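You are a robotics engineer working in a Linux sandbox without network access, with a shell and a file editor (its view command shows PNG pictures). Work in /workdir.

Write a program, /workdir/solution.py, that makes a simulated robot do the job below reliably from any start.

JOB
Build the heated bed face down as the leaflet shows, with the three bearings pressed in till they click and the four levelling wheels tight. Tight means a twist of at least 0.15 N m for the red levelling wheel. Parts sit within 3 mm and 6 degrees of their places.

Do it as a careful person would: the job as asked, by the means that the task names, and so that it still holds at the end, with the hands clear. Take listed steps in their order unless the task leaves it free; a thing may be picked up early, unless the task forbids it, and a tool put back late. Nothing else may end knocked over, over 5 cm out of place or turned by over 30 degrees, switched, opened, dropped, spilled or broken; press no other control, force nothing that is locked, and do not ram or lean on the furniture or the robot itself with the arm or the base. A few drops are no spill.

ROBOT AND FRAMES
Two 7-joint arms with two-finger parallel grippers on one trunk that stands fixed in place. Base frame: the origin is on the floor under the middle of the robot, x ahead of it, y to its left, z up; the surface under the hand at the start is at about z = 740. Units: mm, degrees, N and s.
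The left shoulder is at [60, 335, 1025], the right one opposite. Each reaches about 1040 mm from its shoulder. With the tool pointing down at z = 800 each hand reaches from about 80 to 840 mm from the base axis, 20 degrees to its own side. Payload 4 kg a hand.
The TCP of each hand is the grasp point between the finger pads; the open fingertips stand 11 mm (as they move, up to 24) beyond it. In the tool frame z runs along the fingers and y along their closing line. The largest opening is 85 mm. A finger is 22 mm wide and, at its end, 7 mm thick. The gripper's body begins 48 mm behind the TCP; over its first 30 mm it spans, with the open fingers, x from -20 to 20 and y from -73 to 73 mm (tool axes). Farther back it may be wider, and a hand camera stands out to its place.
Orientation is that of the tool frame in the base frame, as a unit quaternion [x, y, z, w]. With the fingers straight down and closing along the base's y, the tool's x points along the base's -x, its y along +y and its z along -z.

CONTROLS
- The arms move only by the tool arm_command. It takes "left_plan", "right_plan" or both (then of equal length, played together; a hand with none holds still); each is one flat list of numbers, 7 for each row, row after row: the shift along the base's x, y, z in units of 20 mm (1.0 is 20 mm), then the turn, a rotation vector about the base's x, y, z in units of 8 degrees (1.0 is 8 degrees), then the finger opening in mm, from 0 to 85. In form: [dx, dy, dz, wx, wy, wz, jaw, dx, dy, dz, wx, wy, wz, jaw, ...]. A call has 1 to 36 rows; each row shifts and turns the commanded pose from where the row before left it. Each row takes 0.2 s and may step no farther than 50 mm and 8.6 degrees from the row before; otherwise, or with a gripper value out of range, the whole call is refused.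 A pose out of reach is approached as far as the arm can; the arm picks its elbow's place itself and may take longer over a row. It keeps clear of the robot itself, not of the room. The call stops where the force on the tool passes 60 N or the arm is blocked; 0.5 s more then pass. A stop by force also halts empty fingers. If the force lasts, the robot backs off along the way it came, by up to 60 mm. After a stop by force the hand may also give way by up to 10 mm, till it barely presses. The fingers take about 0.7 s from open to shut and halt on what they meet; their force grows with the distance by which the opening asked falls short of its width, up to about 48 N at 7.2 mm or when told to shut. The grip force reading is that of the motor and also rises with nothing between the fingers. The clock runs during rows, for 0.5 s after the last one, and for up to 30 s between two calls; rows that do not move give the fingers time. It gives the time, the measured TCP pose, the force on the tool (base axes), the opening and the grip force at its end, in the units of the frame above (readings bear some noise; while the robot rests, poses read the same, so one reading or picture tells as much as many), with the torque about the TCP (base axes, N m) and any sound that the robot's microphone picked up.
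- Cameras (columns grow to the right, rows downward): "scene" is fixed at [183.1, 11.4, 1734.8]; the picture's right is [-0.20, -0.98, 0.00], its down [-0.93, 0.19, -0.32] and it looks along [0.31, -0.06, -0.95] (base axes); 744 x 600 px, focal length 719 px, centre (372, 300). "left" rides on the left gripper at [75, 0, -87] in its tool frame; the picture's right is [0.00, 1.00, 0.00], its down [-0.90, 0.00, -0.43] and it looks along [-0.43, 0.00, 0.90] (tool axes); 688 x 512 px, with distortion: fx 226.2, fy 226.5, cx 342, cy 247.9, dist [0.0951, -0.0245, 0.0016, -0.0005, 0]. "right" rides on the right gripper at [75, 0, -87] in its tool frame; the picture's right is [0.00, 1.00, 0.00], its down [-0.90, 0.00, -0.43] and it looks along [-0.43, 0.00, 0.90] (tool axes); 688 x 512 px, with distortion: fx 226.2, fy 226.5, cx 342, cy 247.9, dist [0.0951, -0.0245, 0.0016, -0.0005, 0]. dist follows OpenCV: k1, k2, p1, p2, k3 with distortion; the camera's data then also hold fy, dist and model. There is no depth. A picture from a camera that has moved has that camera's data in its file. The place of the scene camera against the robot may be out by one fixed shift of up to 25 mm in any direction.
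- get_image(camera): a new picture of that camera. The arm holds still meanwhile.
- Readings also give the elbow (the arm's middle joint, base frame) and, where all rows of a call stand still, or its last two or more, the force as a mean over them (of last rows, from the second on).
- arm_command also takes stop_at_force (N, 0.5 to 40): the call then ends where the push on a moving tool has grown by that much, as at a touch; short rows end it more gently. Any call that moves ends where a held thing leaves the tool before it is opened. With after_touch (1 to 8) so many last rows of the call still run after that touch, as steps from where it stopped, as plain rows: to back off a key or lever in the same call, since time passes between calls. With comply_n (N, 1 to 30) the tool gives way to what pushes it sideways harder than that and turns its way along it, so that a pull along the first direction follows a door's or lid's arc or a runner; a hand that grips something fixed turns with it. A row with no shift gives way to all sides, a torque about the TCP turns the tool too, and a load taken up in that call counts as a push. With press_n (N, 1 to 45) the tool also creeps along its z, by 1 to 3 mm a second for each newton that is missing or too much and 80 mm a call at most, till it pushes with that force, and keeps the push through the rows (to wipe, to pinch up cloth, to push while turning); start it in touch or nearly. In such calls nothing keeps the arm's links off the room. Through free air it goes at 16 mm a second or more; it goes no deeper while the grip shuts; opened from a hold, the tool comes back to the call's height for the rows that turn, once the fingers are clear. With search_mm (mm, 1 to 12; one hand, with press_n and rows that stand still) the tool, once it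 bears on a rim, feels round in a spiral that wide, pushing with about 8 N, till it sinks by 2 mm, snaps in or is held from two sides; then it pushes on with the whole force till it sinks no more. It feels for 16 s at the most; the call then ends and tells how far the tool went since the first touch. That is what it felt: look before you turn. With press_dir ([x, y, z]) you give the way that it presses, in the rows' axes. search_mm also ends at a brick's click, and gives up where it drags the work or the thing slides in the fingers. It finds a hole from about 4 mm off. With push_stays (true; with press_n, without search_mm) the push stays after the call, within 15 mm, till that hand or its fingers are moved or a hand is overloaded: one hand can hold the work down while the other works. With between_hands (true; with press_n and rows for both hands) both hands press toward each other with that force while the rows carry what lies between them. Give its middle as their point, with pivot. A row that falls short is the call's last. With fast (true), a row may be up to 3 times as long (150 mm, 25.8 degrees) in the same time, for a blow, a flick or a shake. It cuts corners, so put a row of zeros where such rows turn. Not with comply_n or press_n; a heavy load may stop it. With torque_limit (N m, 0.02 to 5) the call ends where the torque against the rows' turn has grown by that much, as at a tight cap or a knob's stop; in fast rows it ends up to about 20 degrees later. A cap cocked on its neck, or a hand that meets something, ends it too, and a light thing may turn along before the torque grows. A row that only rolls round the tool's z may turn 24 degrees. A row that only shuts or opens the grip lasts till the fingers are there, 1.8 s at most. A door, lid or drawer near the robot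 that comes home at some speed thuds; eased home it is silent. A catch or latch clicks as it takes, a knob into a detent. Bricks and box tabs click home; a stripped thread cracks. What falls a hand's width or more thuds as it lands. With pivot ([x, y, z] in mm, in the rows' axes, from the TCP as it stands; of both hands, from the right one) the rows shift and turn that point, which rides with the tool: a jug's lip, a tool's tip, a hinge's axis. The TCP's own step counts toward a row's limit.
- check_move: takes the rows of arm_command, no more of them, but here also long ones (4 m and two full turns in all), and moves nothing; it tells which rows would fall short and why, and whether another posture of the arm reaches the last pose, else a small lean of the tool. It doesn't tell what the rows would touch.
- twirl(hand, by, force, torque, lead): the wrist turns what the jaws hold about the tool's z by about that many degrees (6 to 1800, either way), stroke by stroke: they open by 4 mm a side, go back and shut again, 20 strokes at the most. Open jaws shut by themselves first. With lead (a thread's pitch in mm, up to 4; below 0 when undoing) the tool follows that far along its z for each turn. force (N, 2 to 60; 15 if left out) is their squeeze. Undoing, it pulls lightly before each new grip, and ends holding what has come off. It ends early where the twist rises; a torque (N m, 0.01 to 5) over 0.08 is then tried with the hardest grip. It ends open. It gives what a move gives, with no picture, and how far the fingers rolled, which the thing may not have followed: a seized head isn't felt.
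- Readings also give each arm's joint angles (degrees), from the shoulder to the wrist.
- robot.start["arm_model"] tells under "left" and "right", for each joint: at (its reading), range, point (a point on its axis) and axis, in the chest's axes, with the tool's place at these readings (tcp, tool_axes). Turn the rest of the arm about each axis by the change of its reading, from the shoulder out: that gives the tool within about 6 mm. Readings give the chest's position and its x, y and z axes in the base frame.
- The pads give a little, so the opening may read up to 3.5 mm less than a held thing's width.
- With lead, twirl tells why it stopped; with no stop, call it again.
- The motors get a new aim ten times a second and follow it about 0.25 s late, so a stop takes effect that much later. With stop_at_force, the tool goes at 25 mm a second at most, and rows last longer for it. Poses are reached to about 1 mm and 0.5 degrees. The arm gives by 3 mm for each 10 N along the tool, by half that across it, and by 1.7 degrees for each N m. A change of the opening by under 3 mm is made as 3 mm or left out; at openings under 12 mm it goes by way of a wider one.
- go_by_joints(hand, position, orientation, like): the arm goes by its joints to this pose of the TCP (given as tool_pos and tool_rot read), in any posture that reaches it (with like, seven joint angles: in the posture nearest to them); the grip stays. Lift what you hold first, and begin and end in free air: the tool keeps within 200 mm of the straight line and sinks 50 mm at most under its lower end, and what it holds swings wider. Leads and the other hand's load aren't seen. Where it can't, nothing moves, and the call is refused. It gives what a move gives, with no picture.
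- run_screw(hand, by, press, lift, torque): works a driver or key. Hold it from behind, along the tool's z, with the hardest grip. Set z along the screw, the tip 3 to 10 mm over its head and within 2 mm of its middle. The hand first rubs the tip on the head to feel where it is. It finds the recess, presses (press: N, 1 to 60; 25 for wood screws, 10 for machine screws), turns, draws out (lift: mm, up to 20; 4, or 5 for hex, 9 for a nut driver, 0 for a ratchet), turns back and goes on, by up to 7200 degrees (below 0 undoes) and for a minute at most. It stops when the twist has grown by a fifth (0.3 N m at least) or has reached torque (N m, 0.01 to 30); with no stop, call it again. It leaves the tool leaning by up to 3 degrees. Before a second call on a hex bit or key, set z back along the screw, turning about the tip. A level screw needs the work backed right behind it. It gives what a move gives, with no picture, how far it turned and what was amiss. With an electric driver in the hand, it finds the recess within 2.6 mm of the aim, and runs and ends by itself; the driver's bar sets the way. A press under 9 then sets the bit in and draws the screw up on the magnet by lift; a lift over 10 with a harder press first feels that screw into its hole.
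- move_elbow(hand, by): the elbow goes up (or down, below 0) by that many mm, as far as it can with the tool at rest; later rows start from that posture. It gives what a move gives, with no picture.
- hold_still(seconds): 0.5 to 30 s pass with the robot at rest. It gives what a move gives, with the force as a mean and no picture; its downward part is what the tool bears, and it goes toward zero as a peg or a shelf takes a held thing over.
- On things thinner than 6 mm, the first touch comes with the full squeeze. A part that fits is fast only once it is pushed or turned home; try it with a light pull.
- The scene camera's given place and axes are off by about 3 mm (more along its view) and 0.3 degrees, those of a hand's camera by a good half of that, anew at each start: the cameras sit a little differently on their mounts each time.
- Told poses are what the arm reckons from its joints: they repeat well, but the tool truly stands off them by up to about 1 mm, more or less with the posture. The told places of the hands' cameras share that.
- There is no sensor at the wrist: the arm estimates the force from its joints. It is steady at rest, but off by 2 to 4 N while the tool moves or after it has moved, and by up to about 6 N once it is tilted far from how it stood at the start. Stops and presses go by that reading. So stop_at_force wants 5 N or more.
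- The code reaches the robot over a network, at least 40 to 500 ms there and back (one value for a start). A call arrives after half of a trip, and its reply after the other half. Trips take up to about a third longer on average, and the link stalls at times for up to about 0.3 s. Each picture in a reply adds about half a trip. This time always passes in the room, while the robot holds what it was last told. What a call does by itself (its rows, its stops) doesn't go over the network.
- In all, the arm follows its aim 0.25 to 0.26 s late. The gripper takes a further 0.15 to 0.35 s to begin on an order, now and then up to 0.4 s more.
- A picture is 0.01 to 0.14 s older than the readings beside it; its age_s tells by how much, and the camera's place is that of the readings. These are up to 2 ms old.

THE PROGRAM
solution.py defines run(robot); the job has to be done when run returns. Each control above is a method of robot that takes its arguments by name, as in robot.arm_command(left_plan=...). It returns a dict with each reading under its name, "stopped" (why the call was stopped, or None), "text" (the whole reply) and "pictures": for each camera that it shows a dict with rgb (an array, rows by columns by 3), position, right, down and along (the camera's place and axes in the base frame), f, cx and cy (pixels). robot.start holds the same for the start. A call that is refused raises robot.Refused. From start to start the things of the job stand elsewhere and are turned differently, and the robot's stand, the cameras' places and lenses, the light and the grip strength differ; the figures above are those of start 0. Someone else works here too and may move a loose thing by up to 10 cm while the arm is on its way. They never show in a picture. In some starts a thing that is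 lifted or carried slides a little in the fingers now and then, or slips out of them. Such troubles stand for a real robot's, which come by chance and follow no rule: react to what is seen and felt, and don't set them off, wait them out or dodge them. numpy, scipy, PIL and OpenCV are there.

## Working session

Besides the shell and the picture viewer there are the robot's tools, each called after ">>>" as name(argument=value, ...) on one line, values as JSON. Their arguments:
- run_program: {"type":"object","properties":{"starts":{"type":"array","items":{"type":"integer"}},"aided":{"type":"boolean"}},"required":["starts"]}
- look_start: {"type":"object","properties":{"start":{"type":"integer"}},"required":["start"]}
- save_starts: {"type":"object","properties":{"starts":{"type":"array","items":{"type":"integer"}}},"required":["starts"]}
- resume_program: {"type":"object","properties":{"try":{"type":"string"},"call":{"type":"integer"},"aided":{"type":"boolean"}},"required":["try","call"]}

Start 0 reads:
time: 0.0
left_tool_pos: [521.9, 152.0, 1022.7]
left_tool_rot: [-0.001, 1.0, 0.0, 0.0]
left_force: [0.0, 0.0, 0.0]
left_ft_torque: [0.0, 0.0, 0.0]
left_grip_width: 85.2
left_grip_force: 0.2
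left_joint angles: [4.7, 29.3, -27.3, 75.3, 13.2, 78.5, 148.3]
left_elbow: [263.0, 319.0, 1392.9]
right_tool_pos: [524.4, -344.4, 985.5]
right_tool_rot: [-0.002, 1.0, 0.0, 0.002]
right_force: [0.0, 0.0, 0.0]
right_ft_torque: [0.0, 0.0, 0.0]
right_grip_width: 85.2
right_grip_force: 0.1
right_joint angles: [-38.7, 38.8, -65.3, 85.9, 35.7, 78.0, 151.0]
right_elbow: [256.9, -499.2, 1356.0]
chest position: [-0.1, -0.2, 1024.7]
chest axes: [[1.0, 0.0004, 0.0], [-0.0004, 1.0, 0.0], [0.0, 0.0, 1.0]]
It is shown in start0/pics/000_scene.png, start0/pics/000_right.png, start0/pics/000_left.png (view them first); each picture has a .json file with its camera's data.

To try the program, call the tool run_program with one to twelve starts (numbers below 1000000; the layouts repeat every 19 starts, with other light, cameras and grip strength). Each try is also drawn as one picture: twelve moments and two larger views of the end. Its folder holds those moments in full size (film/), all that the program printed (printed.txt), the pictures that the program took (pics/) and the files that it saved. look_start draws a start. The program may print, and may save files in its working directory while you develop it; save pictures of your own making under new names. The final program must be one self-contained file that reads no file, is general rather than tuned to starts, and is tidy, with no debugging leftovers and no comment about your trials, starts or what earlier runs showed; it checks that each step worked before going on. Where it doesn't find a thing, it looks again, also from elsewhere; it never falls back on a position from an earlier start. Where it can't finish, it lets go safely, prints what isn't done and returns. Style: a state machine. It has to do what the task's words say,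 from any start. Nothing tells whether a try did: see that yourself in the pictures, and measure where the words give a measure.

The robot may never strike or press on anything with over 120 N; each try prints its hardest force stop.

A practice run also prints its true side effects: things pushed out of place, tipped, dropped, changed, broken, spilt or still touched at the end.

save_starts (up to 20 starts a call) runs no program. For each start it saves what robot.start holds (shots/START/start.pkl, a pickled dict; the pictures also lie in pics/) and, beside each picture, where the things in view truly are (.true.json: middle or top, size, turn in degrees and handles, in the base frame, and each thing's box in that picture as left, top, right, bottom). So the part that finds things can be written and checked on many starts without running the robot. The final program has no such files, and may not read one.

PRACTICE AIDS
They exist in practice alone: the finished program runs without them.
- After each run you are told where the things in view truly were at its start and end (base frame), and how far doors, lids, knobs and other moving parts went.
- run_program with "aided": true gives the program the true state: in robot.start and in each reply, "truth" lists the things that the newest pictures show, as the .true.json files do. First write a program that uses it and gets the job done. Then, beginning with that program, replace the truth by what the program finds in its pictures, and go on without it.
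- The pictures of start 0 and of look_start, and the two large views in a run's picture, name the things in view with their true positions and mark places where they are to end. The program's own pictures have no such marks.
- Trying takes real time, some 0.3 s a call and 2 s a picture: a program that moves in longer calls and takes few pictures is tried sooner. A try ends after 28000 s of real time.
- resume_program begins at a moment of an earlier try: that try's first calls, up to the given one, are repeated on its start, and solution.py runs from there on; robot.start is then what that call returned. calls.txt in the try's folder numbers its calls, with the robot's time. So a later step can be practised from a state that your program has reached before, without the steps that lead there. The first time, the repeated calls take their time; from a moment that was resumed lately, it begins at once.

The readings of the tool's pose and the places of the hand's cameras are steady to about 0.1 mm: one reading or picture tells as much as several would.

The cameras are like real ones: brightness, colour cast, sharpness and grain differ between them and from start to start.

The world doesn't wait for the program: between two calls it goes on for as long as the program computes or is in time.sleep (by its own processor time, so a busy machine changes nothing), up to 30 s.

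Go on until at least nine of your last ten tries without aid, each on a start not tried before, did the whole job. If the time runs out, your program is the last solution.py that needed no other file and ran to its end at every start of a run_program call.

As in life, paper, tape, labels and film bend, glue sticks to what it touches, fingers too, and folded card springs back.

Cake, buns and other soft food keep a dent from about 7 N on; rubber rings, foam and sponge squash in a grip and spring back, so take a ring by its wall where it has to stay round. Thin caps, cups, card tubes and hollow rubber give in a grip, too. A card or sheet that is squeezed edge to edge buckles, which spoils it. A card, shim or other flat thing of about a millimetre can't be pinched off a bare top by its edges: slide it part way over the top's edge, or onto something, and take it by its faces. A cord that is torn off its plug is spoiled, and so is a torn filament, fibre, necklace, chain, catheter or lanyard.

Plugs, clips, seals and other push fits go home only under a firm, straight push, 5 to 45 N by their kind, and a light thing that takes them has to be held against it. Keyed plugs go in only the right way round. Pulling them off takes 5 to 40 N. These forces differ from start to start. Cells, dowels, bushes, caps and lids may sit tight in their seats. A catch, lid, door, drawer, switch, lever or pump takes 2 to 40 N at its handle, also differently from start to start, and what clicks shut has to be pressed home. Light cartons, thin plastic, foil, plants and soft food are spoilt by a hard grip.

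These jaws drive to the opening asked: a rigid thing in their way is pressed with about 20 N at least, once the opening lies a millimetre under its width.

```bash
cd /workdir; ls -laR . | head -60; nproc; free -g; python3 -c "import sys,numpy,scipy,cv2;print(sys.version,numpy.__version__,scipy.__version__,cv2.__version__)"
```

```text
.:
total 16
drwxr-xr-x  4 agent agent 4096 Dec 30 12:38 .
drwxr-xr-x 22 root  root  4096 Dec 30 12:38 ..
drwxr-xr-x  2 agent agent 4096 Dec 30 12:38 pics
drwxr-xr-x  3 agent agent 4096 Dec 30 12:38 start0

./pics:
total 8
drwxr-xr-x 2 agent agent 4096 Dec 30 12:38 .
drwxr-xr-x 4 agent agent 4096 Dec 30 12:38 ..

./start0:
total 12
drwxr-xr-x 3 agent agent 4096 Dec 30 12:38 .
drwxr-xr-x 4 agent agent 4096 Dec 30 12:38 ..
drwxr-xr-x 2 agent agent 4096 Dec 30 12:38 pics

./start0/pics:
total 1692
drwxr-xr-x 2 agent agent   4096 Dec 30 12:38 .
drwxr-xr-x 3 agent agent   4096 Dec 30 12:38 ..
-rw-r--r-- 1 agent agent    272 Jan  1  1970 000_left.json
-rw-r--r-- 1 agent agent 530567 Jan  1  1970 000_left.png
-rw-r--r-- 1 agent agent    274 Jan  1  1970 000_right.json
-rw-r--r-- 1 agent agent 521445 Jan  1  1970 000_right.png
-rw-r--r-- 1 agent agent    194 Jan  1  1970 000_scene.json
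-rw-r--r-- 1 agent agent 653923 Jan  1  1970 000_scene.png
2
               total        used        free      shared  buff/cache   available
Mem:               3           0           3           0           0           3
Swap:              0           0           0
3.13.15 (main, Aug  5 2026, 12:25:43) [GCC 15.3.0] 2.3.5 1.16.1 4.12.0
```

View /workdir/start0/pics/000_scene.png

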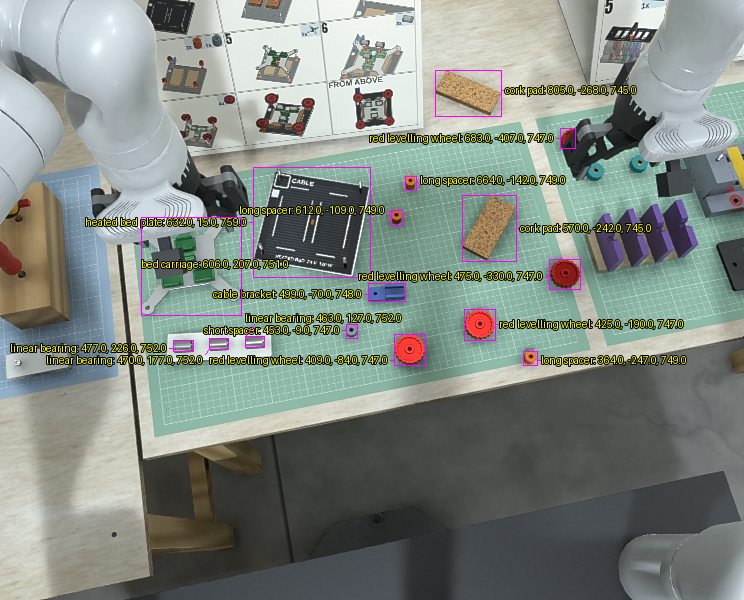

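View /workdir/start0/pics/000_right.png

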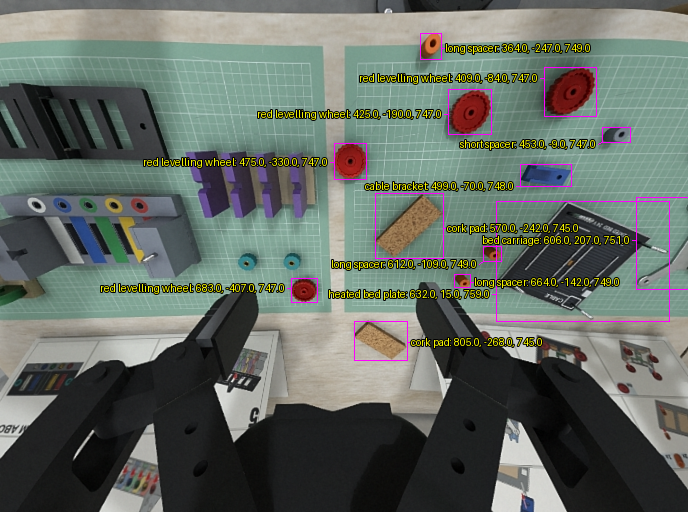

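View /workdir/start0/pics/000_left.png

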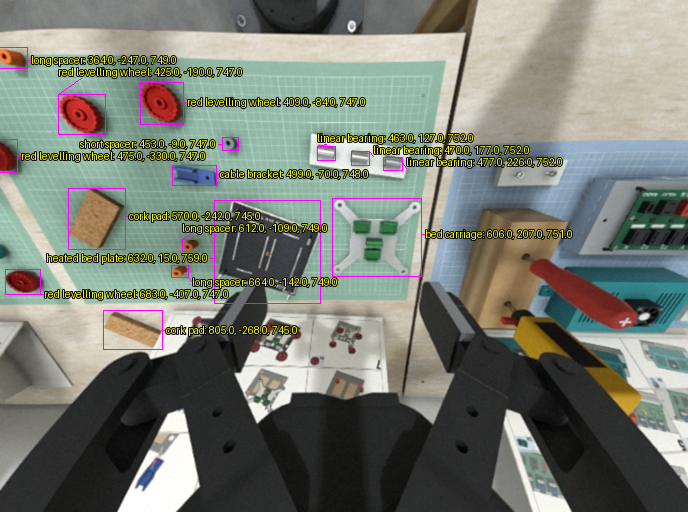

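>>> save_starts(starts=[0,1,2,3,4,5,6,7,8,9,10,11,12,13,14,15,16,17,18])

```text
shots/0: start.pkl, pics/000_scene.true.json, pics/000_right.true.json, pics/000_left.true.json
shots/1: start.pkl, pics/000_scene.true.json, pics/000_right.true.json, pics/000_left.true.json
shots/2: start.pkl, pics/000_scene.true.json, pics/000_right.true.json, pics/000_left.true.json
shots/3: start.pkl, pics/000_scene.true.json, pics/000_right.true.json, pics/000_left.true.json
shots/4: start.pkl, pics/000_scene.true.json, pics/000_right.true.json, pics/000_left.true.json
shots/5: start.pkl, pics/000_scene.true.json, pics/000_right.true.json, pics/000_left.true.json
shots/6: start.pkl, pics/000_scene.true.json, pics/000_right.true.json, pics/000_left.true.json
shots/7: start.pkl, pics/000_scene.true.json, pics/000_right.true.json, pics/000_left.true.json
shots/8: start.pkl, pics/000_scene.true.json, pics/000_right.true.json, pics/000_left.true.json
shots/9: start.pkl, pics/000_scene.true.json, pics/000_right.true.json, pics/000_left.true.json
shots/10: start.pkl, pics/000_scene.true.json, pics/000_right.true.json, pics/000_left.true.json
shots/11: start.pkl, pics/000_scene.true.json, pics/000_right.true.json, pics/000_left.true.json
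shots/12: start.pkl, pics/000_scene.true.json, pics/000_right.true.json, pics/000_left.true.json
shots/13: start.pkl, pics/000_scene.true.json, pics/000_right.true.json, pics/000_left.true.json
shots/14: start.pkl, pics/000_scene.true.json, pics/000_right.true.json, pics/000_left.true.json
shots/15: start.pkl, pics/000_scene.true.json, pics/000_right.true.json, pics/000_left.true.json
shots/16: start.pkl, pics/000_scene.true.json, pics/000_right.true.json, pics/000_left.true.json
shots/17: start.pkl, pics/000_scene.true.json, pics/000_right.true.json, pics/000_left.true.json
shots/18: start.pkl, pics/000_scene.true.json, pics/000_right.true.json, pics/000_left.true.json
```

```bash
cd /workdir; cat start0/pics/*.json; ls -R . | head -50
```

```text
{"position": [446.6, 151.5, 1110.2], "right": [-0.0009, 1.0, -0.0015], "down": [0.9024, 0.0015, 0.431], "along": [0.431, -0.0009, -0.9024], "f": 226.2, "cx": 342.0, "cy": 247.9, "fy": 226.5, "dist": [0.0951, -0.0245, 0.0016, -0.0005, 0], "model": "radial", "age_s": 0.016}{"position": [449.6, -343.7, 1073.2], "right": [-0.0022, 1.0, -0.002], "down": [0.9013, 0.0029, 0.4332], "along": [0.4332, -0.0009, -0.9013], "f": 226.2, "cx": 342.0, "cy": 247.9, "fy": 226.5, "dist": [0.0951, -0.0245, 0.0016, -0.0005, 0], "model": "radial", "age_s": 0.015}{"position": [183.1, 11.4, 1734.8], "right": [-0.2014, -0.9795, 0.0], "down": [-0.9287, 0.191, -0.3179], "along": [0.3114, -0.064, -0.9481], "f": 719.0, "cx": 372.0, "cy": 300.0, "age_s": 0.045}.:
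pics
shots
start0

./pics:

./shots:
0
1
10
11
12
13
14
15
16
17
18
2
3
4
5
6
7
8
9

./shots/0:
pics
start.pkl

./shots/0/pics:
000_left.json
000_left.png
000_left.true.json
000_right.json
000_right.png
000_right.true.json
000_scene.json
000_scene.png
000_scene.true.json

./shots/1:
pics
start.pkl

./shots/1/pics:
000_left.json
000_left.png
```

```bash
cd /workdir; cat shots/0/pics/000_scene.true.json; echo; python3 -c "
import pickle
d=pickle.load(open('shots/0/start.pkl','rb'))
for k,v in d.items():
    if k=='pictures':
        for c,p in v.items(): print(c,{a:(b if a!='rgb' else b.shape) for a,b in p.items()})
    else: print(k,':',v)
"
```

```text
{"time_s": 0.0, "things": [{"name": "heated bed plate", "centre": [632.0, 15.0, 759.0], "size": [150.0, 150.0, 38.0], "yaw": -112.0, "tilt": 0, "foot_top_z": [740.0, 778.0], "box": [253, 167, 370, 277]}, {"name": "cork pad", "centre": [570.0, -242.0, 745.0], "size": [42.0, 96.0, 10.0], "yaw": 49.0, "tilt": 0, "foot_top_z": [740.0, 750.0], "box": [462, 195, 516, 261]}, {"name": "cork pad", "centre": [805.0, -268.0, 745.0], "size": [42.0, 96.0, 10.0], "yaw": 143.0, "tilt": 0, "foot_top_z": [740.0, 750.0], "box": [435, 70, 501, 116]}, {"name": "cable bracket", "centre": [499.0, -70.0, 748.0], "size": [20.0, 52.0, 17.0], "yaw": 171.0, "tilt": 0, "foot_top_z": [740.0, 757.0], "box": [368, 283, 405, 301]}, {"name": "short spacer", "centre": [453.0, -9.0, 747.0], "size": [16.0, 16.0, 14.0], "yaw": -177.0, "tilt": 0, "foot_top_z": [740.0, 754.0], "box": [346, 324, 357, 338]}, {"name": "long spacer", "centre": [664.0, -142.0, 749.0], "size": [16.0, 16.0, 18.0], "yaw": -121.0, "tilt": 0, "foot_top_z": [740.0, 758.0], "box": [405, 176, 416, 190]}, {"name": "long spacer", "centre": [364.0, -247.0, 749.0], "size": [16.0, 16.0, 18.0],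 "yaw": 2.0, "tilt": 0, "foot_top_z": [740.0, 758.0], "box": [523, 351, 537, 365]}, {"name": "long spacer", "centre": [612.0, -109.0, 749.0], "size": [16.0, 16.0, 18.0], "yaw": 61.0, "tilt": 0, "foot_top_z": [740.0, 758.0], "box": [391, 210, 402, 225]}, {"name": "bed carriage", "centre": [606.0, 207.0, 751.0], "size": [144.0, 144.0, 22.0], "yaw": 88.0, "tilt": 0, "foot_top_z": [740.0, 762.0], "box": [141, 217, 241, 315]}, {"name": "red levelling wheel", "centre": [409.0, -84.0, 747.0], "size": [42.0, 42.0, 15.0], "yaw": 78.0, "tilt": 0, "foot_top_z": [740.0, 755.0], "box": [394, 334, 425, 365]}, {"name": "red levelling wheel", "centre": [475.0, -330.0, 747.0], "size": [42.0, 42.0, 15.0], "yaw": 110.0, "tilt": 0, "foot_top_z": [740.0, 755.0], "box": [549, 259, 580, 289]}, {"name": "red levelling wheel", "centre": [683.0, -407.0, 747.0], "size": [42.0, 42.0, 15.0], "yaw": -4.0, "tilt": 0, "foot_top_z": [740.0, 755.0], "box": [560, 128, 575, 148]}, {"name": "red levelling wheel", "centre": [425.0, -190.0, 747.0], "size": [42.0, 42.0, 15.0], "yaw": 56.0, "tilt": 0, "foot_top_z": [740.0, 755.0], "box": [464, 309, 495, 340]}, {"name": "linear bearing", "centre": [477.0, 226.0, 752.0], "size": [24.0, 15.0, 15.0], "yaw": -98.0, "tilt": 11, "foot_top_z": [744.0, 761.0], "box": [173, 340, 193, 351]}, {"name": "linear bearing", "centre": [470.0, 177.0, 752.0], "size": [24.0, 15.0, 15.0], "yaw": -98.0, "tilt": 11, "foot_top_z": [744.0, 761.0], "box": [209, 338, 228, 349]}, {"name": "linear bearing", "centre": [463.0, 127.0, 752.0], "size": [24.0, 15.0, 15.0], "yaw": -98.0, "tilt": 11, "foot_top_z": [744.0, 761.0], "box": [245, 336, 264, 347]}]}
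stopped : None
text : time: 0.0
left_tool_pos: [521.9, 152.0, 1022.7]
left_tool_rot: [-0.001, 1.0, 0.0, 0.0]
left_force: [0.0, 0.0, 0.0]
left_ft_torque: [0.0, 0.0, 0.0]
left_grip_width: 85.2
left_grip_force: 0.2
left_joint angles: [4.7, 29.3, -27.3, 75.3, 13.2, 78.5, 148.3]
left_elbow: [263.0, 319.0, 1392.9]
right_tool_pos: [524.4, -344.4, 985.5]
right_tool_rot: [-0.002, 1.0, 0.0, 0.002]
right_force: [0.0, 0.0, 0.0]
right_ft_torque: [0.0, 0.0, 0.0]
right_grip_width: 85.2
right_grip_force: 0.1
right_joint angles: [-38.7, 38.8, -65.3, 85.9, 35.7, 78.0, 151.0]
right_elbow: [256.9, -499.2, 1356.0]
chest position: [-0.1, -0.2, 1024.7]
chest axes: [[1.0, 0.0004, 0.0], [-0.0004, 1.0, 0.0], [0.0, 0.0, 1.0]]
time : 0.0
left_tool_pos : [521.9, 152.0, 1022.7]
left_tool_rot : [-0.001, 1.0, 0.0, 0.0]
left_force : [0.0, 0.0, 0.0]
left_ft_torque : [0.0, 0.0, 0.0]
left_grip_width : 85.2
left_grip_force : 0.2
left_joint angles : [4.7, 29.3, -27.3, 75.3, 13.2, 78.5, 148.3]
left_elbow : [263.0, 319.0, 1392.9]
right_tool_pos : [524.4, -344.4, 985.5]
right_tool_rot : [-0.002, 1.0, 0.0, 0.002]
right_force : [0.0, 0.0, 0.0]
right_ft_torque : [0.0, 0.0, 0.0]
right_grip_width : 85.2
right_grip_force : 0.1
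right_joint angles : [-38.7, 38.8, -65.3, 85.9, 35.7, 78.0, 151.0]
right_elbow : [256.9, -499.2, 1356.0]
chest position : [-0.1, -0.2, 1024.7]
chest axes : [[1.0, 0.0004, 0.0], [-0.0004, 1.0, 0.0], [0.0, 0.0, 1.0]]
scene {'position': array([ 183.1,   11.4, 1734.8]), 'right': array([-0.2014, -0.9795,  0.    ]), 'down': array([-0.9287,  0.191 , -0.3179]), 'along': array([ 0.3114, -0.064 , -0.9481]), 'f': 719.0, 'cx': 372.0, 'cy': 300.0, 'age_s': 0.045, 'rgb': (600, 744, 3)}
right {'position': array([ 449.6, -343.7, 1073.2]), 'right': array([-0.0022,  1.    , -0.002 ]), 'down': array([0.9013, 0.0029, 0.4332]), 'along': array([ 4.332e-01, -9.000e-04, -9.013e-01]), 'f': 226.2, 'cx': 342.0, 'cy': 247.9, 'fy': 226.5, 'dist': array([ 0.0951, -0.0245,  0.0016, -0.0005,  0.    ]), 'model': 'radial', 'age_s': 0.015, 'rgb': (512, 688, 3)}
left {'position': array([ 446.6,  151.5, 1110.2]), 'right': array([-9.0e-04,  1.0e+00, -1.5e-03]), 'down': array([0.9024, 0.0015, 0.431 ]), 'along': array([ 4.310e-01, -9.000e-04, -9.024e-01]), 'f': 226.2, 'cx': 342.0, 'cy': 247.9, 'fy': 226.5, 'dist': array([ 0.0951, -0.0245,  0.0016, -0.0005,  0.    ]), 'model': 'radial', 'age_s': 0.016, 'rgb': (512, 688, 3)}
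arm_model : {'left': {'at': [4.74, 29.26, -27.29, 75.34, 13.21, 78.48, 148.29], 'range': [[-175.0, 175.0], [-126.0, 126.0], [-175.0, 175.0], [2.0, 145.0], [-175.0, 175.0], [-117.0, 117.0], [-175.0, 175.0]], 'point': [[60.0, 330.0, -128.4], [60.4, 335.4, 0.0], [163.4, 333.2, 183.5], [262.9, 319.3, 368.5], [433.8, 206.6, 328.4], [522.0, 152.0, 307.2], [521.9, 151.8, 139.8]], 'axis': [[0.0, 0.0, -1.0], [0.0827, 0.9966, 0.0], [0.4871, -0.0404, 0.8724], [0.4721, 0.8526, -0.2241], [0.8341, -0.5143, -0.1995], [0.5248, 0.8512, -0.0002], [0.0001, -0.0002, -1.0]], 'slides': [False, False, False, False, False, False, False], 'tcp': [521.9, 151.8, -2.3], 'tool_axes': [[-1.0, -0.001, -0.0001], [-0.001, 1.0, -0.0002], [0.0001, -0.0002, -1.0]]}, 'right': {'at': [-38.68, 38.85, -65.26, 85.93, 35.73, 77.96, 150.99], 'range': [[-175.0, 175.0], [-126.0, 126.0], [-175.0, 175.0], [2.0, 145.0], [-175.0, 175.0], [-117.0, 117.0], [-175.0, 175.0]], 'point': [[60.0, -330.0, -128.4], [56.6, -334.2, 0.0], [155.7, -421.6, 163.8], [256.8, -499.2, 331.3], [433.1, -395.1, 291.9], [523.6, -344.5, 270.0], [524.0, -344.5, 102.6]], 'axis': [[0.0, 0.0, 1.0], [0.625, 0.7806, 0.0], [-0.4897, 0.392, -0.7788], [-0.2906, 0.7688, 0.5697], [-0.8548, -0.4761, 0.2066], [-0.487, 0.8734, -0.0021], [-0.0028, 0.0008, 1.0]], 'slides': [False, False, False, False, False, False, False], 'tcp': [524.4, -344.6, -39.5], 'tool_axes': [[-1.0, -0.0023, -0.0028], [-0.0023, 1.0, -0.0008], [0.0028, -0.0008, -1.0]]}}
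```

```bash
cd /workdir; mkdir -p tmp; python3 -c "
import cv2,numpy as np
ims=[cv2.imread(f'shots/{i}/pics/000_scene.png') for i in range(19)]
print([i.shape for i in ims])
for k in range(5):
    s=ims[4*k:4*k+4]
    s=[cv2.resize(i,(744,600)) for i in s]
    while len(s)<4: s.append(np.zeros_like(s[0]))
    cv2.imwrite(f'tmp/m{k}.png',np.vstack([np.hstack(s[:2]),np.hstack(s[2:])]))
"
```

```text
[(600, 744, 3), (600, 744, 3), (600, 744, 3), (600, 744, 3), (600, 744, 3), (600, 744, 3), (600, 744, 3), (600, 744, 3), (600, 744, 3), (600, 744, 3), (600, 744, 3), (600, 744, 3), (600, 744, 3), (600, 744, 3), (600, 744, 3), (600, 744, 3), (600, 744, 3), (600, 744, 3), (600, 744, 3)]
```

View /workdir/tmp/m0.png

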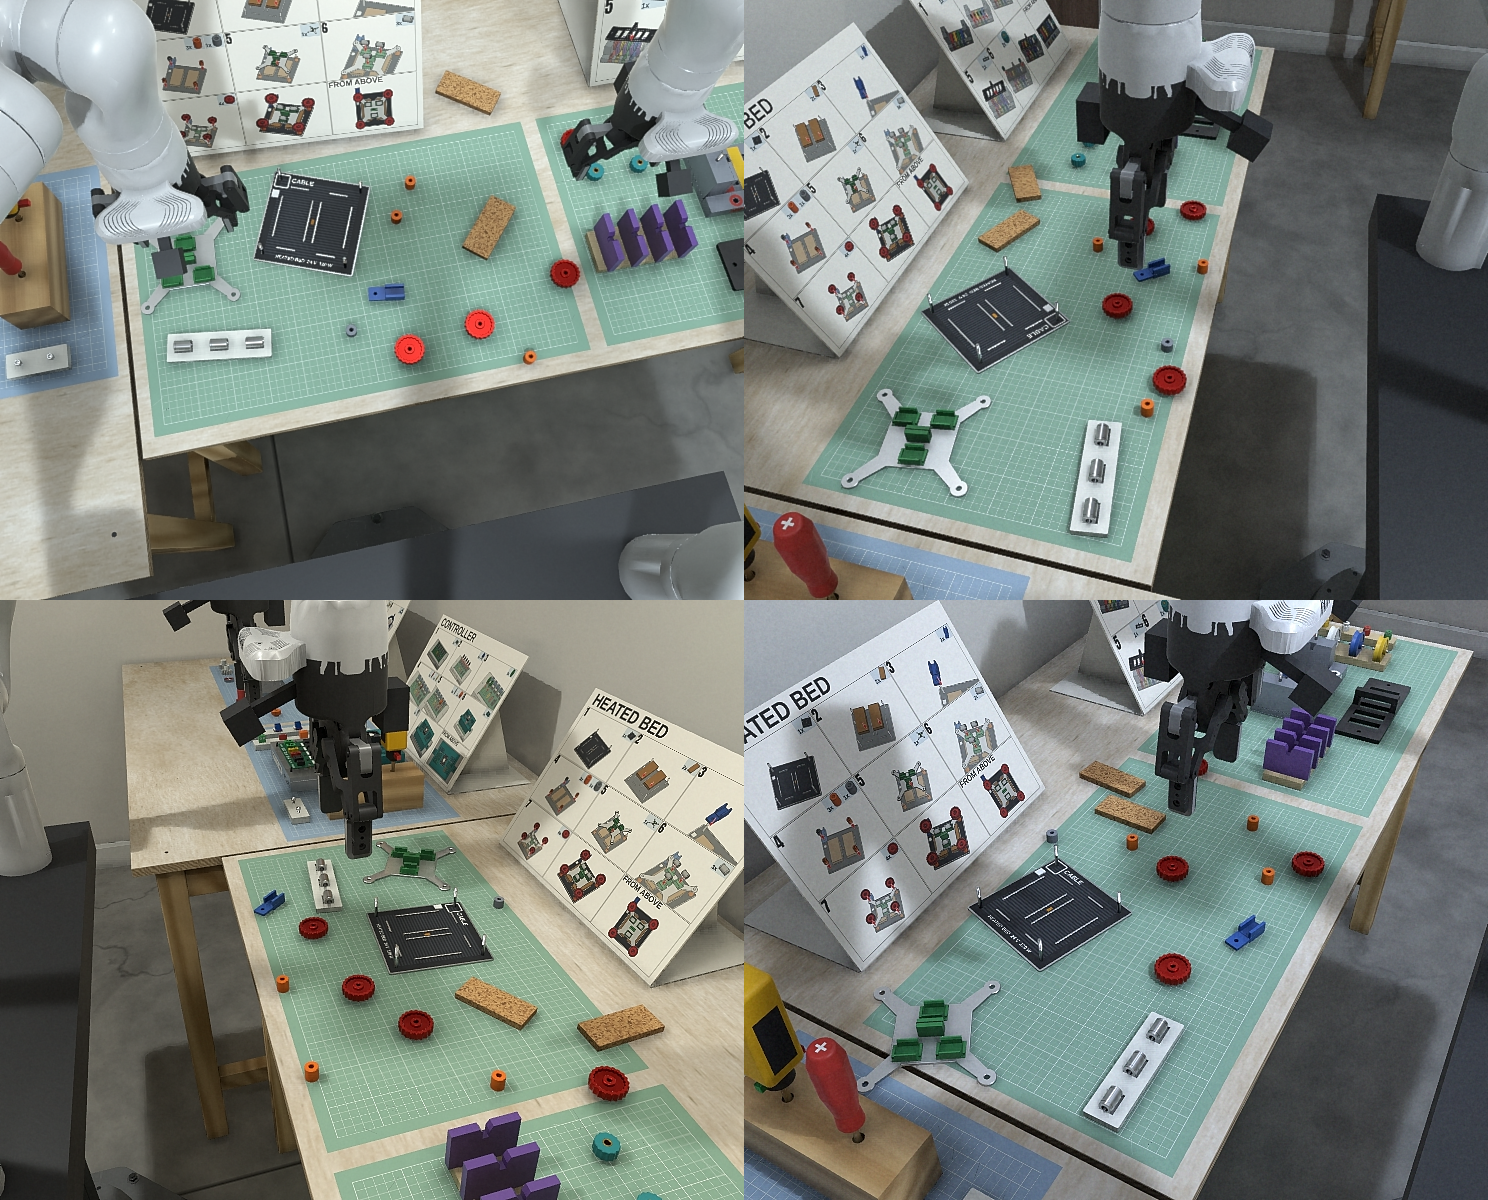

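View /workdir/tmp/m1.png

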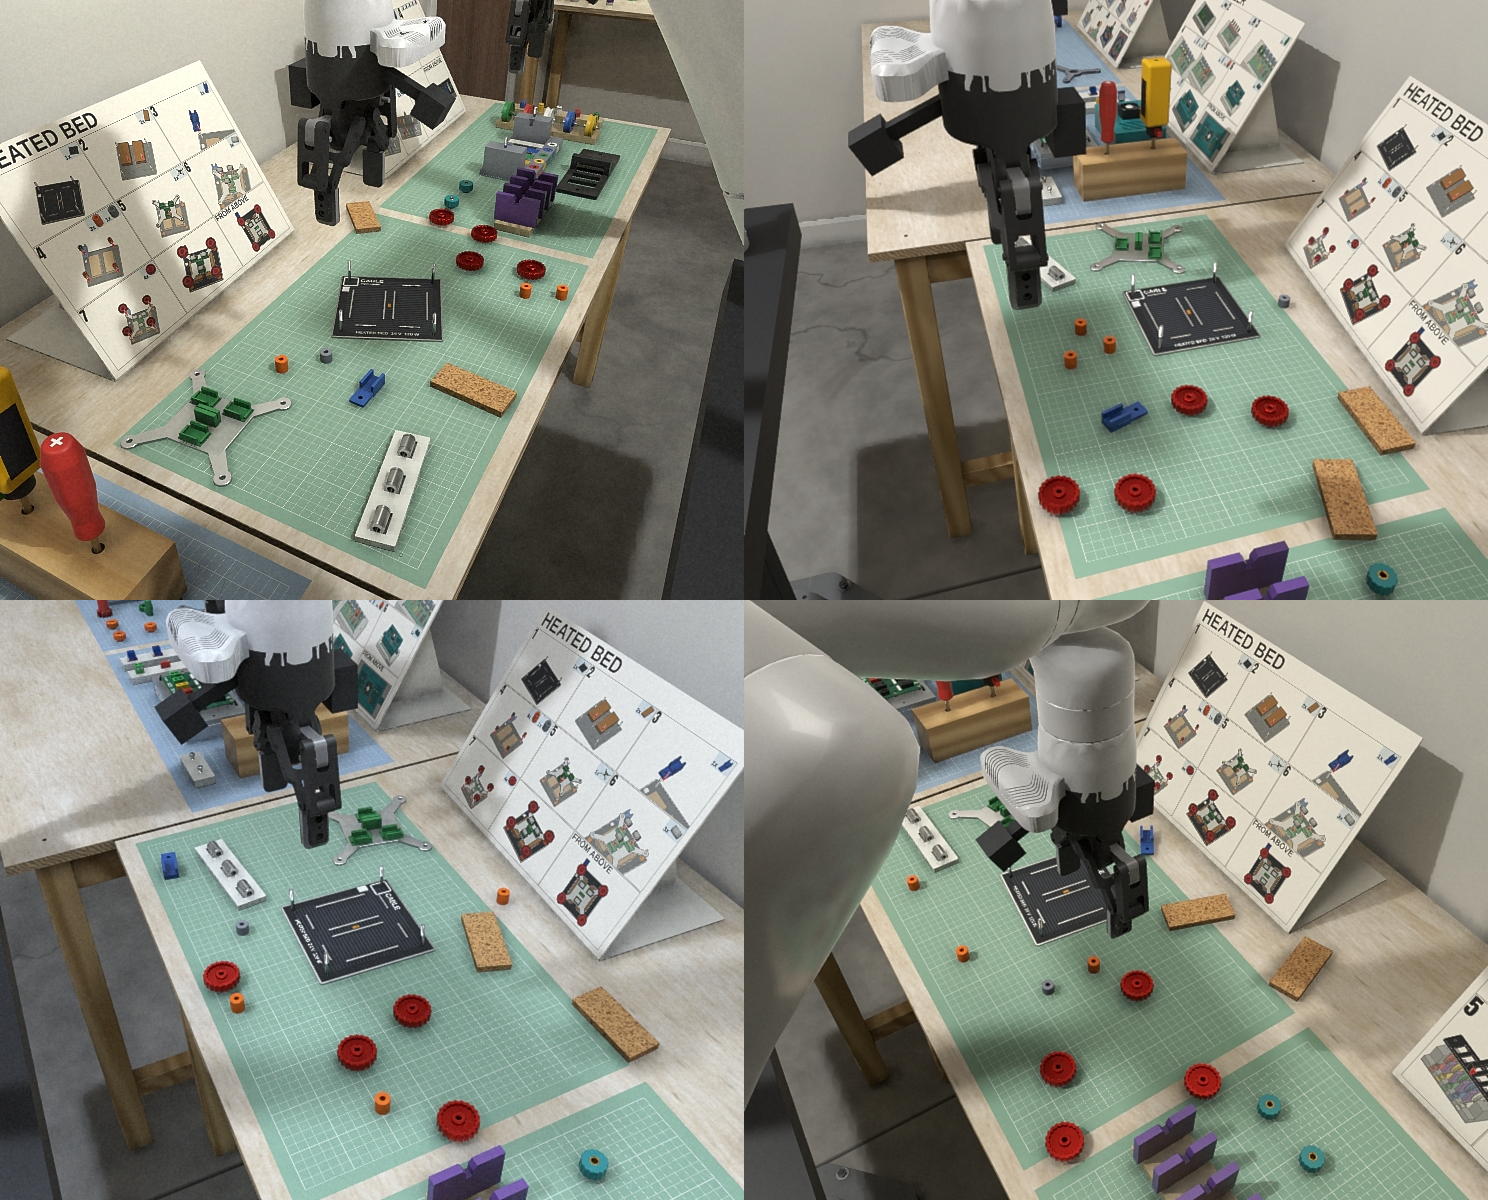

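```bash
cd /workdir; python3 -c "
import json,pickle,numpy as np
for i in range(19):
    T={}
    for c in ['scene','left','right']:
        for t in json.load(open(f'shots/{i}/pics/000_{c}.true.json'))['things']:
            T[(t['name'],tuple(t['centre']))]=t
    d=pickle.load(open(f'shots/{i}/start.pkl','rb'))
    print(i,'L',d['left_tool_pos'],d['left_tool_rot'],'R',d['right_tool_pos'],'chest',d['chest position'],'cam',d['pictures']['scene']['position'],d['pictures']['scene']['f'],d['pictures']['left']['f'],d['pictures']['left']['rgb'].shape)
    s=''
    for k in sorted(T):
        t=T[k]; s+=f\"{t['name'].split()[-1][:4] if 'spacer' not in t['name'] else t['name'][:2]}({t['centre'][0]:.0f},{t['centre'][1]:.0f},{t['centre'][2]:.0f};{t['yaw']:.0f}) \"
    print('   ',s)
"
```

```text
0 L [521.9, 152.0, 1022.7] [-0.001, 1.0, 0.0, 0.0] R [524.4, -344.4, 985.5] chest [-0.1, -0.2, 1024.7] cam [ 183.1   11.4 1734.8] 719.0 226.2 (512, 688, 3)
    carr(606,207,751;88) brac(499,-70,748;171) pad(570,-242,745;49) pad(805,-268,745;143) plat(632,15,759;-112) bear(463,127,752;-98) bear(470,177,752;-98) bear(477,226,752;-98) lo(364,-247,749;2) lo(612,-109,749;61) lo(664,-142,749;-121) whee(409,-84,747;78) whee(425,-190,747;56) whee(475,-330,747;110) whee(683,-407,747;-4) sh(453,-9,747;-177) 
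1 L [438.7, 137.3, 1063.0] [0.0, 1.0, 0.0, 0.0] R [482.0, -250.4, 1047.8] chest [0.1, 0.1, 1024.7] cam [ 318.7  635.6 1456.2] 736.9 226.2 (512, 688, 3)
    carr(687,195,751;-170) brac(487,-165,748;131) pad(724,-208,745;155) pad(747,-339,745;29) plat(677,-22,759;54) bear(465,242,752;-82) bear(472,192,752;-82) bear(479,143,752;-82) lo(415,-192,749;78) lo(437,88,749;-162) lo(579,-202,749;-68) whee(419,38,747;2) whee(454,-327,747;-85) whee(517,-78,747;31) whee(526,-265,747;-141) sh(435,-23,747;160) 
2 L [442.4, 124.7, 1058.8] [0.0, 1.0, 0.0, 0.0] R [462.6, -285.5, 1053.8] chest [0.0, -0.1, 1024.9] cam [ 308.3 -816.1 1337.2] 690.9 226.2 (512, 688, 3)
    carr(689,126,751;-28) brac(436,69,748;-49) pad(669,-238,745;-146) pad(794,-324,745;-87) plat(640,-73,759;-95) bear(525,53,752;-97) bear(532,102,752;-97) bear(538,152,752;-97) lo(418,-126,749;-110) lo(419,-285,749;-144) lo(612,-360,749;97) whee(485,-16,747;83) whee(509,-163,747;-152) whee(556,-250,747;-47) whee(726,-400,747;18) sh(775,-32,747;-82) 
3 L [435.6, 146.6, 1055.6] [0.0, 1.0, 0.0, 0.0] R [505.4, -200.1, 982.0] chest [0.0, -0.1, 1024.8] cam [ 211.9  682.7 1444.1] 809.3 226.2 (512, 688, 3)
    carr(662,307,751;33) brac(423,4,748;162) pad(663,-148,745;-93) pad(729,-214,745;-97) plat(656,79,759;161) bear(447,192,752;-91) bear(448,242,752;-91) bear(448,292,752;-91) lo(437,-109,749;166) lo(498,-208,749;63) lo(627,-86,749;-53) whee(399,-158,747;-89) whee(473,101,747;-150) whee(553,-62,747;-52) whee(633,-301,747;-131) sh(732,-46,747;-4) 
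4 L [535.6, 93.7, 1012.9] [-0.001, 1.0, 0.0, 0.0] R [519.4, -410.9, 1018.6] chest [-0.2, -0.0, 1024.7] cam [ 240.4  610.4 1321.8] 693.8 226.2 (512, 688, 3)
    carr(665,207,751;-177) brac(528,78,748;177) pad(416,16,745;83) pad(743,-308,745;40) plat(585,-94,759;-156) bear(427,242,752;-79) bear(436,192,752;-79) bear(445,143,752;-79) lo(376,-232,749;-104) lo(423,-212,749;-8) lo(644,89,749;-95) whee(433,-271,747;-90) whee(524,-251,747;159) whee(535,-342,747;87) whee(619,-363,747;-126) sh(605,46,747;85) 
5 L [529.0, 124.3, 1029.1] [-0.001, 1.0, 0.0, 0.0] R [437.9, -322.2, 1051.6] chest [-0.1, 0.2, 1024.8] cam [ 397.2 -787.6 1345.6] 731.4 226.2 (512, 688, 3)
    carr(695,157,751;-109) brac(564,-201,748;108) pad(744,-375,745;163) pad(838,-285,745;179) plat(708,-30,759;-1) bear(520,197,752;-71) bear(536,150,752;-71) bear(552,103,752;-71) lo(526,-91,749;111) lo(555,-29,749;-164) lo(582,-76,749;-110) whee(466,-295,747;35) whee(541,-314,747;135) whee(643,-200,747;-128) whee(726,-243,747;-30) sh(844,-46,747;-67) 
6 L [498.8, 216.1, 1060.9] [0.0, 1.0, 0.0, 0.001] R [443.6, -119.4, 1054.7] chest [0.1, 0.0, 1024.8] cam [ 266.5 -666.8 1444.3] 824.2 226.2 (512, 688, 3)
    carr(678,217,751;170) brac(390,255,748;170) pad(699,-62,745;161) pad(758,-237,745;2) plat(567,32,759;-93) bear(455,253,752;-84) bear(460,203,752;-84) bear(465,153,752;-84) lo(391,-32,749;92) lo(478,-224,749;-161) lo(762,-3,749;-79) whee(388,16,747;97) whee(483,-154,747;-158) whee(536,-275,747;6) whee(563,-128,747;47) sh(438,88,747;-180) 
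7 L [475.6, 263.6, 1049.1] [-0.001, 1.0, 0.001, 0.0] R [504.9, -200.6, 1014.1] chest [-0.1, 0.0, 1024.7] cam [ 289.  -614.6 1508.3] 719.8 226.2 (512, 688, 3)
    carr(601,242,751;-165) brac(750,67,748;-31) pad(733,-90,745;-108) pad(790,-240,745;-70) plat(595,43,759;-96) bear(466,305,752;-88) bear(467,255,752;-88) bear(469,205,752;-88) lo(413,169,749;-151) lo(421,11,749;-78) lo(560,-96,749;-105) whee(411,-286,747;6) whee(447,-205,747;-46) whee(581,-307,747;92) whee(590,-154,747;173) sh(493,-95,747;-98) 
8 L [430.7, 161.5, 1080.2] [0.0, 1.0, 0.0, 0.0] R [434.8, -150.0, 1074.0] chest [0.3, -0.1, 1024.8] cam [ 278.6 -853.  1524.5] 824.2 226.2 (512, 688, 3)
    carr(639,376,751;-163) brac(680,17,748;-73) pad(377,-107,745;-1) pad(550,-20,745;85) plat(607,149,759;94) bear(488,361,752;-89) bear(489,311,752;-89) bear(491,261,752;-89) lo(494,-127,749;90) lo(560,-226,749;87) lo(728,-90,749;-121) whee(453,-48,747;32) whee(461,97,747;-113) whee(491,-184,747;106) whee(595,-97,747;-27) sh(375,296,747;28) 
9 L [515.9, 358.2, 1032.4] [-0.001, 1.0, 0.001, 0.001] R [430.8, -160.9, 1060.8] chest [0.0, 0.3, 1024.9] cam [ 256.1 -591.2 1520.3] 706.3 226.2 (512, 688, 3)
    carr(667,271,751;13) brac(440,247,748;96) pad(750,-87,745;-180) pad(839,-227,745;102) plat(650,68,759;-92) bear(528,248,752;-91) bear(528,298,752;-91) bear(529,348,752;-91) lo(421,-208,749;28) lo(500,-142,749;147) lo(516,59,749;14) whee(460,56,747;-26) whee(468,-71,747;-44) whee(642,-237,747;133) whee(656,-88,747;-42) sh(782,5,747;-156) 
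10 L [431.7, 158.2, 1052.6] [-0.001, 1.0, 0.0, 0.0] R [514.8, -175.0, 1021.2] chest [-0.1, 0.1, 1024.9] cam [ 447.  -661.9 1440.7] 685.6 226.2 (512, 688, 3)
    carr(675,265,751;-179) brac(675,-61,748;125) pad(502,-61,745;97) pad(780,64,745;-22) plat(640,72,759;90) bear(444,334,752;-57) bear(471,292,752;-57) bear(498,250,752;-57) lo(463,6,749;20) lo(505,162,749;167) lo(693,-131,749;-152) whee(481,-167,747;-68) whee(497,76,747;25) whee(602,-183,747;-79) whee(772,-269,747;-173) sh(611,-44,747;101) 
11 L [521.6, 152.2, 1028.9] [-0.001, 1.0, 0.0, 0.0] R [479.4, -254.8, 1075.7] chest [-0.1, 0.1, 1024.7] cam [ 295.9  726.6 1375.7] 667.5 226.2 (512, 688, 3)
    carr(609,222,751;-122) brac(391,181,748;-93) pad(527,-139,745;27) pad(709,-271,745;119) plat(592,19,759;-86) bear(471,294,752;-88) bear(472,244,752;-88) bear(473,194,752;-88) lo(374,-230,749;137) lo(422,-164,749;70) lo(481,-39,749;-92) whee(413,-37,747;138) whee(445,-280,747;12) whee(711,-125,747;24) whee(831,-196,747;134) sh(384,28,747;127) 
12 L [492.5, 360.0, 1075.4] [-0.001, 1.0, 0.0, 0.0] R [517.1, -167.8, 975.0] chest [-0.0, -0.1, 1024.8] cam [ 335.   -70.3 1815.1] 772.1 226.2 (512, 688, 3)
    carr(592,423,751;-92) brac(619,-46,748;-51) pad(697,-6,745;-178) pad(716,-185,745;-141) plat(625,204,759;-119) bear(403,235,752;-103) bear(414,284,752;-103) bear(426,333,752;-103) lo(388,-148,749;-85) lo(523,-90,749;-115) lo(621,22,749;-157) whee(399,136,747;-41) whee(403,42,747;173) whee(455,-156,747;-129) whee(578,-126,747;167) sh(395,-63,747;-118) 
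13 L [553.9, 325.4, 1003.0] [-0.001, 1.0, 0.0, 0.0] R [524.8, -138.7, 1030.7] chest [0.0, -0.1, 1024.9] cam [ 185.    64.9 1729.2] 753.5 226.2 (512, 688, 3)
    carr(717,299,751;-11) brac(479,312,748;-174) pad(713,-148,745;98) pad(748,-263,745;-85) plat(652,42,759;-86) bear(580,250,752;-93) bear(583,300,752;-93) bear(586,350,752;-93) lo(527,308,749;-29) lo(530,-8,749;9) lo(539,174,749;17) whee(443,162,747;54) whee(481,-91,747;29) whee(604,-168,747;40) whee(777,-6,747;-153) sh(469,-257,747;89) 
14 L [441.4, 128.9, 1043.8] [0.0, 1.0, 0.0, 0.0] R [536.6, -325.6, 985.9] chest [-0.1, -0.0, 1024.6] cam [ 261.3  703.6 1391.2] 764.7 226.2 (512, 688, 3)
    carr(700,209,751;178) brac(448,36,748;-158) pad(782,-54,745;-51) pad(831,-330,745;66) plat(627,-5,759;-82) bear(490,246,752;-86) bear(494,196,752;-86) bear(497,146,752;-86) lo(534,-167,749;171) lo(572,124,749;-147) lo(721,107,749;-149) whee(430,-222,747;-170) whee(490,-33,747;162) whee(511,-250,747;59) whee(588,-156,747;-175) sh(663,-118,747;144) 
15 L [415.2, 197.7, 1078.7] [-0.001, 1.0, 0.0, 0.0] R [499.5, -215.3, 1030.2] chest [-0.1, -0.0, 1024.8] cam [ 234.4  686.9 1469.1] 717.0 226.2 (512, 688, 3)
    carr(603,308,751;-104) brac(438,-10,748;-168) pad(700,-266,745;-151) pad(704,-40,745;-79) plat(666,110,759;88) bear(477,196,752;-90) bear(477,246,752;-90) bear(477,296,752;-90) lo(380,-74,749;-156) lo(468,75,749;127) lo(626,-87,749;35) whee(399,-198,747;-32) whee(513,-6,747;-139) whee(539,-177,747;-136) whee(702,-131,747;-92) sh(382,195,747;76) 
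16 L [496.4, 220.6, 1031.8] [0.0, 1.0, -0.001, 0.0] R [508.9, -191.3, 1045.9] chest [0.1, 0.1, 1024.6] cam [ 316.  -706.9 1416.9] 715.9 226.2 (512, 688, 3)
    carr(680,183,751;-18) brac(451,252,748;-142) pad(470,-7,745;-103) pad(751,-238,745;-158) plat(621,-6,759;-88) bear(540,156,752;-94) bear(543,206,752;-94) bear(547,256,752;-94) lo(461,156,749;151) lo(671,-156,749;-144) lo(773,26,749;-52) whee(437,-251,747;123) whee(460,-182,747;81) whee(520,-297,747;-50) whee(644,-245,747;0) sh(604,-175,747;82) 
17 L [480.0, 254.1, 1067.3] [0.0, 1.0, 0.0, -0.001] R [511.8, -181.2, 986.6] chest [0.1, -0.3, 1024.9] cam [ 310.7  653.7 1526.7] 824.2 226.2 (512, 688, 3)
    carr(677,240,751;-70) brac(421,-144,748;-178) pad(647,-116,745;-116) pad(733,-287,745;-78) plat(578,25,759;-93) bear(478,298,752;-67) bear(498,252,752;-67) bear(518,206,752;-67) lo(396,-12,749;-100) lo(425,249,749;2) lo(430,26,749;133) whee(524,-277,747;155) whee(532,-175,747;-48) whee(634,-203,747;-87) whee(735,-18,747;-117) sh(377,190,747;-126) 
18 L [504.1, 201.7, 993.6] [0.0, 1.0, -0.001, 0.001] R [420.0, -188.4, 1081.1] chest [0.0, 0.0, 1025.0] cam [ 302.9  632.7 1603.9] 824.2 226.2 (512, 688, 3)
    carr(697,311,751;-24) brac(430,-211,748;-149) pad(632,-134,745;-109) pad(795,-231,745;139) plat(678,45,759;-85) bear(453,150,752;-107) bear(468,198,752;-107) bear(483,246,752;-107) lo(472,-286,749;-55) lo(496,-73,749;-56) lo(535,237,749;4) whee(480,63,747;83) whee(540,-199,747;78) whee(555,-47,747;99) whee(656,-253,747;-48) sh(643,157,747;78) 
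```

>>> look_start(start=3)

```text
time: 0.0
left_tool_pos: [435.6, 146.6, 1055.6]
left_tool_rot: [0.0, 1.0, 0.0, 0.0]
left_force: [0.0, 0.0, 0.0]
left_ft_torque: [0.0, 0.0, 0.0]
left_grip_width: 85.2
left_grip_force: 0.0
left_joint angles: [0.3, 18.8, -35.6, 85.9, 11.0, 78.9, 143.4]
left_elbow: [192.1, 336.0, 1424.0]
right_tool_pos: [505.4, -200.1, 982.0]
right_tool_rot: [0.0, 1.0, 0.0, 0.0]
right_force: [0.0, 0.0, 0.0]
right_ft_torque: [0.0, 0.0, 0.0]
right_grip_width: 85.2
right_grip_force: 0.1
right_joint angles: [-14.4, 32.6, -49.8, 86.5, 25.5, 72.8, 141.4]
right_elbow: [274.0, -393.0, 1381.9]
chest position: [0.0, -0.1, 1024.8]
chest axes: [[1.0, 0.0, 0.0], [0.0, 1.0, 0.0], [0.0, 0.0, 1.0]]
pictures: runs/002_start3/pics/000_scene.png, runs/002_start3/pics/000_right.png, runs/002_start3/pics/000_left.png
```

View /workdir/runs/002_start3/pics/000_scene.png

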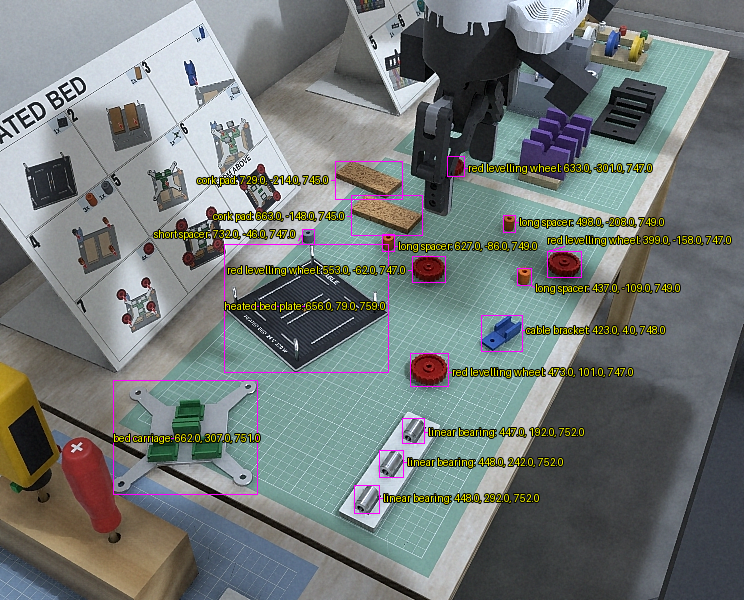

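```bash
cd /workdir; python3 -c "
import cv2,numpy as np
im=cv2.imread('shots/3/pics/000_scene.png')
cv2.imwrite('tmp/a.png',cv2.resize(im[0:380,0:320],None,fx=3.5,fy=3.5,interpolation=cv2.INTER_CUBIC))
"
```

```text
(no output)
```

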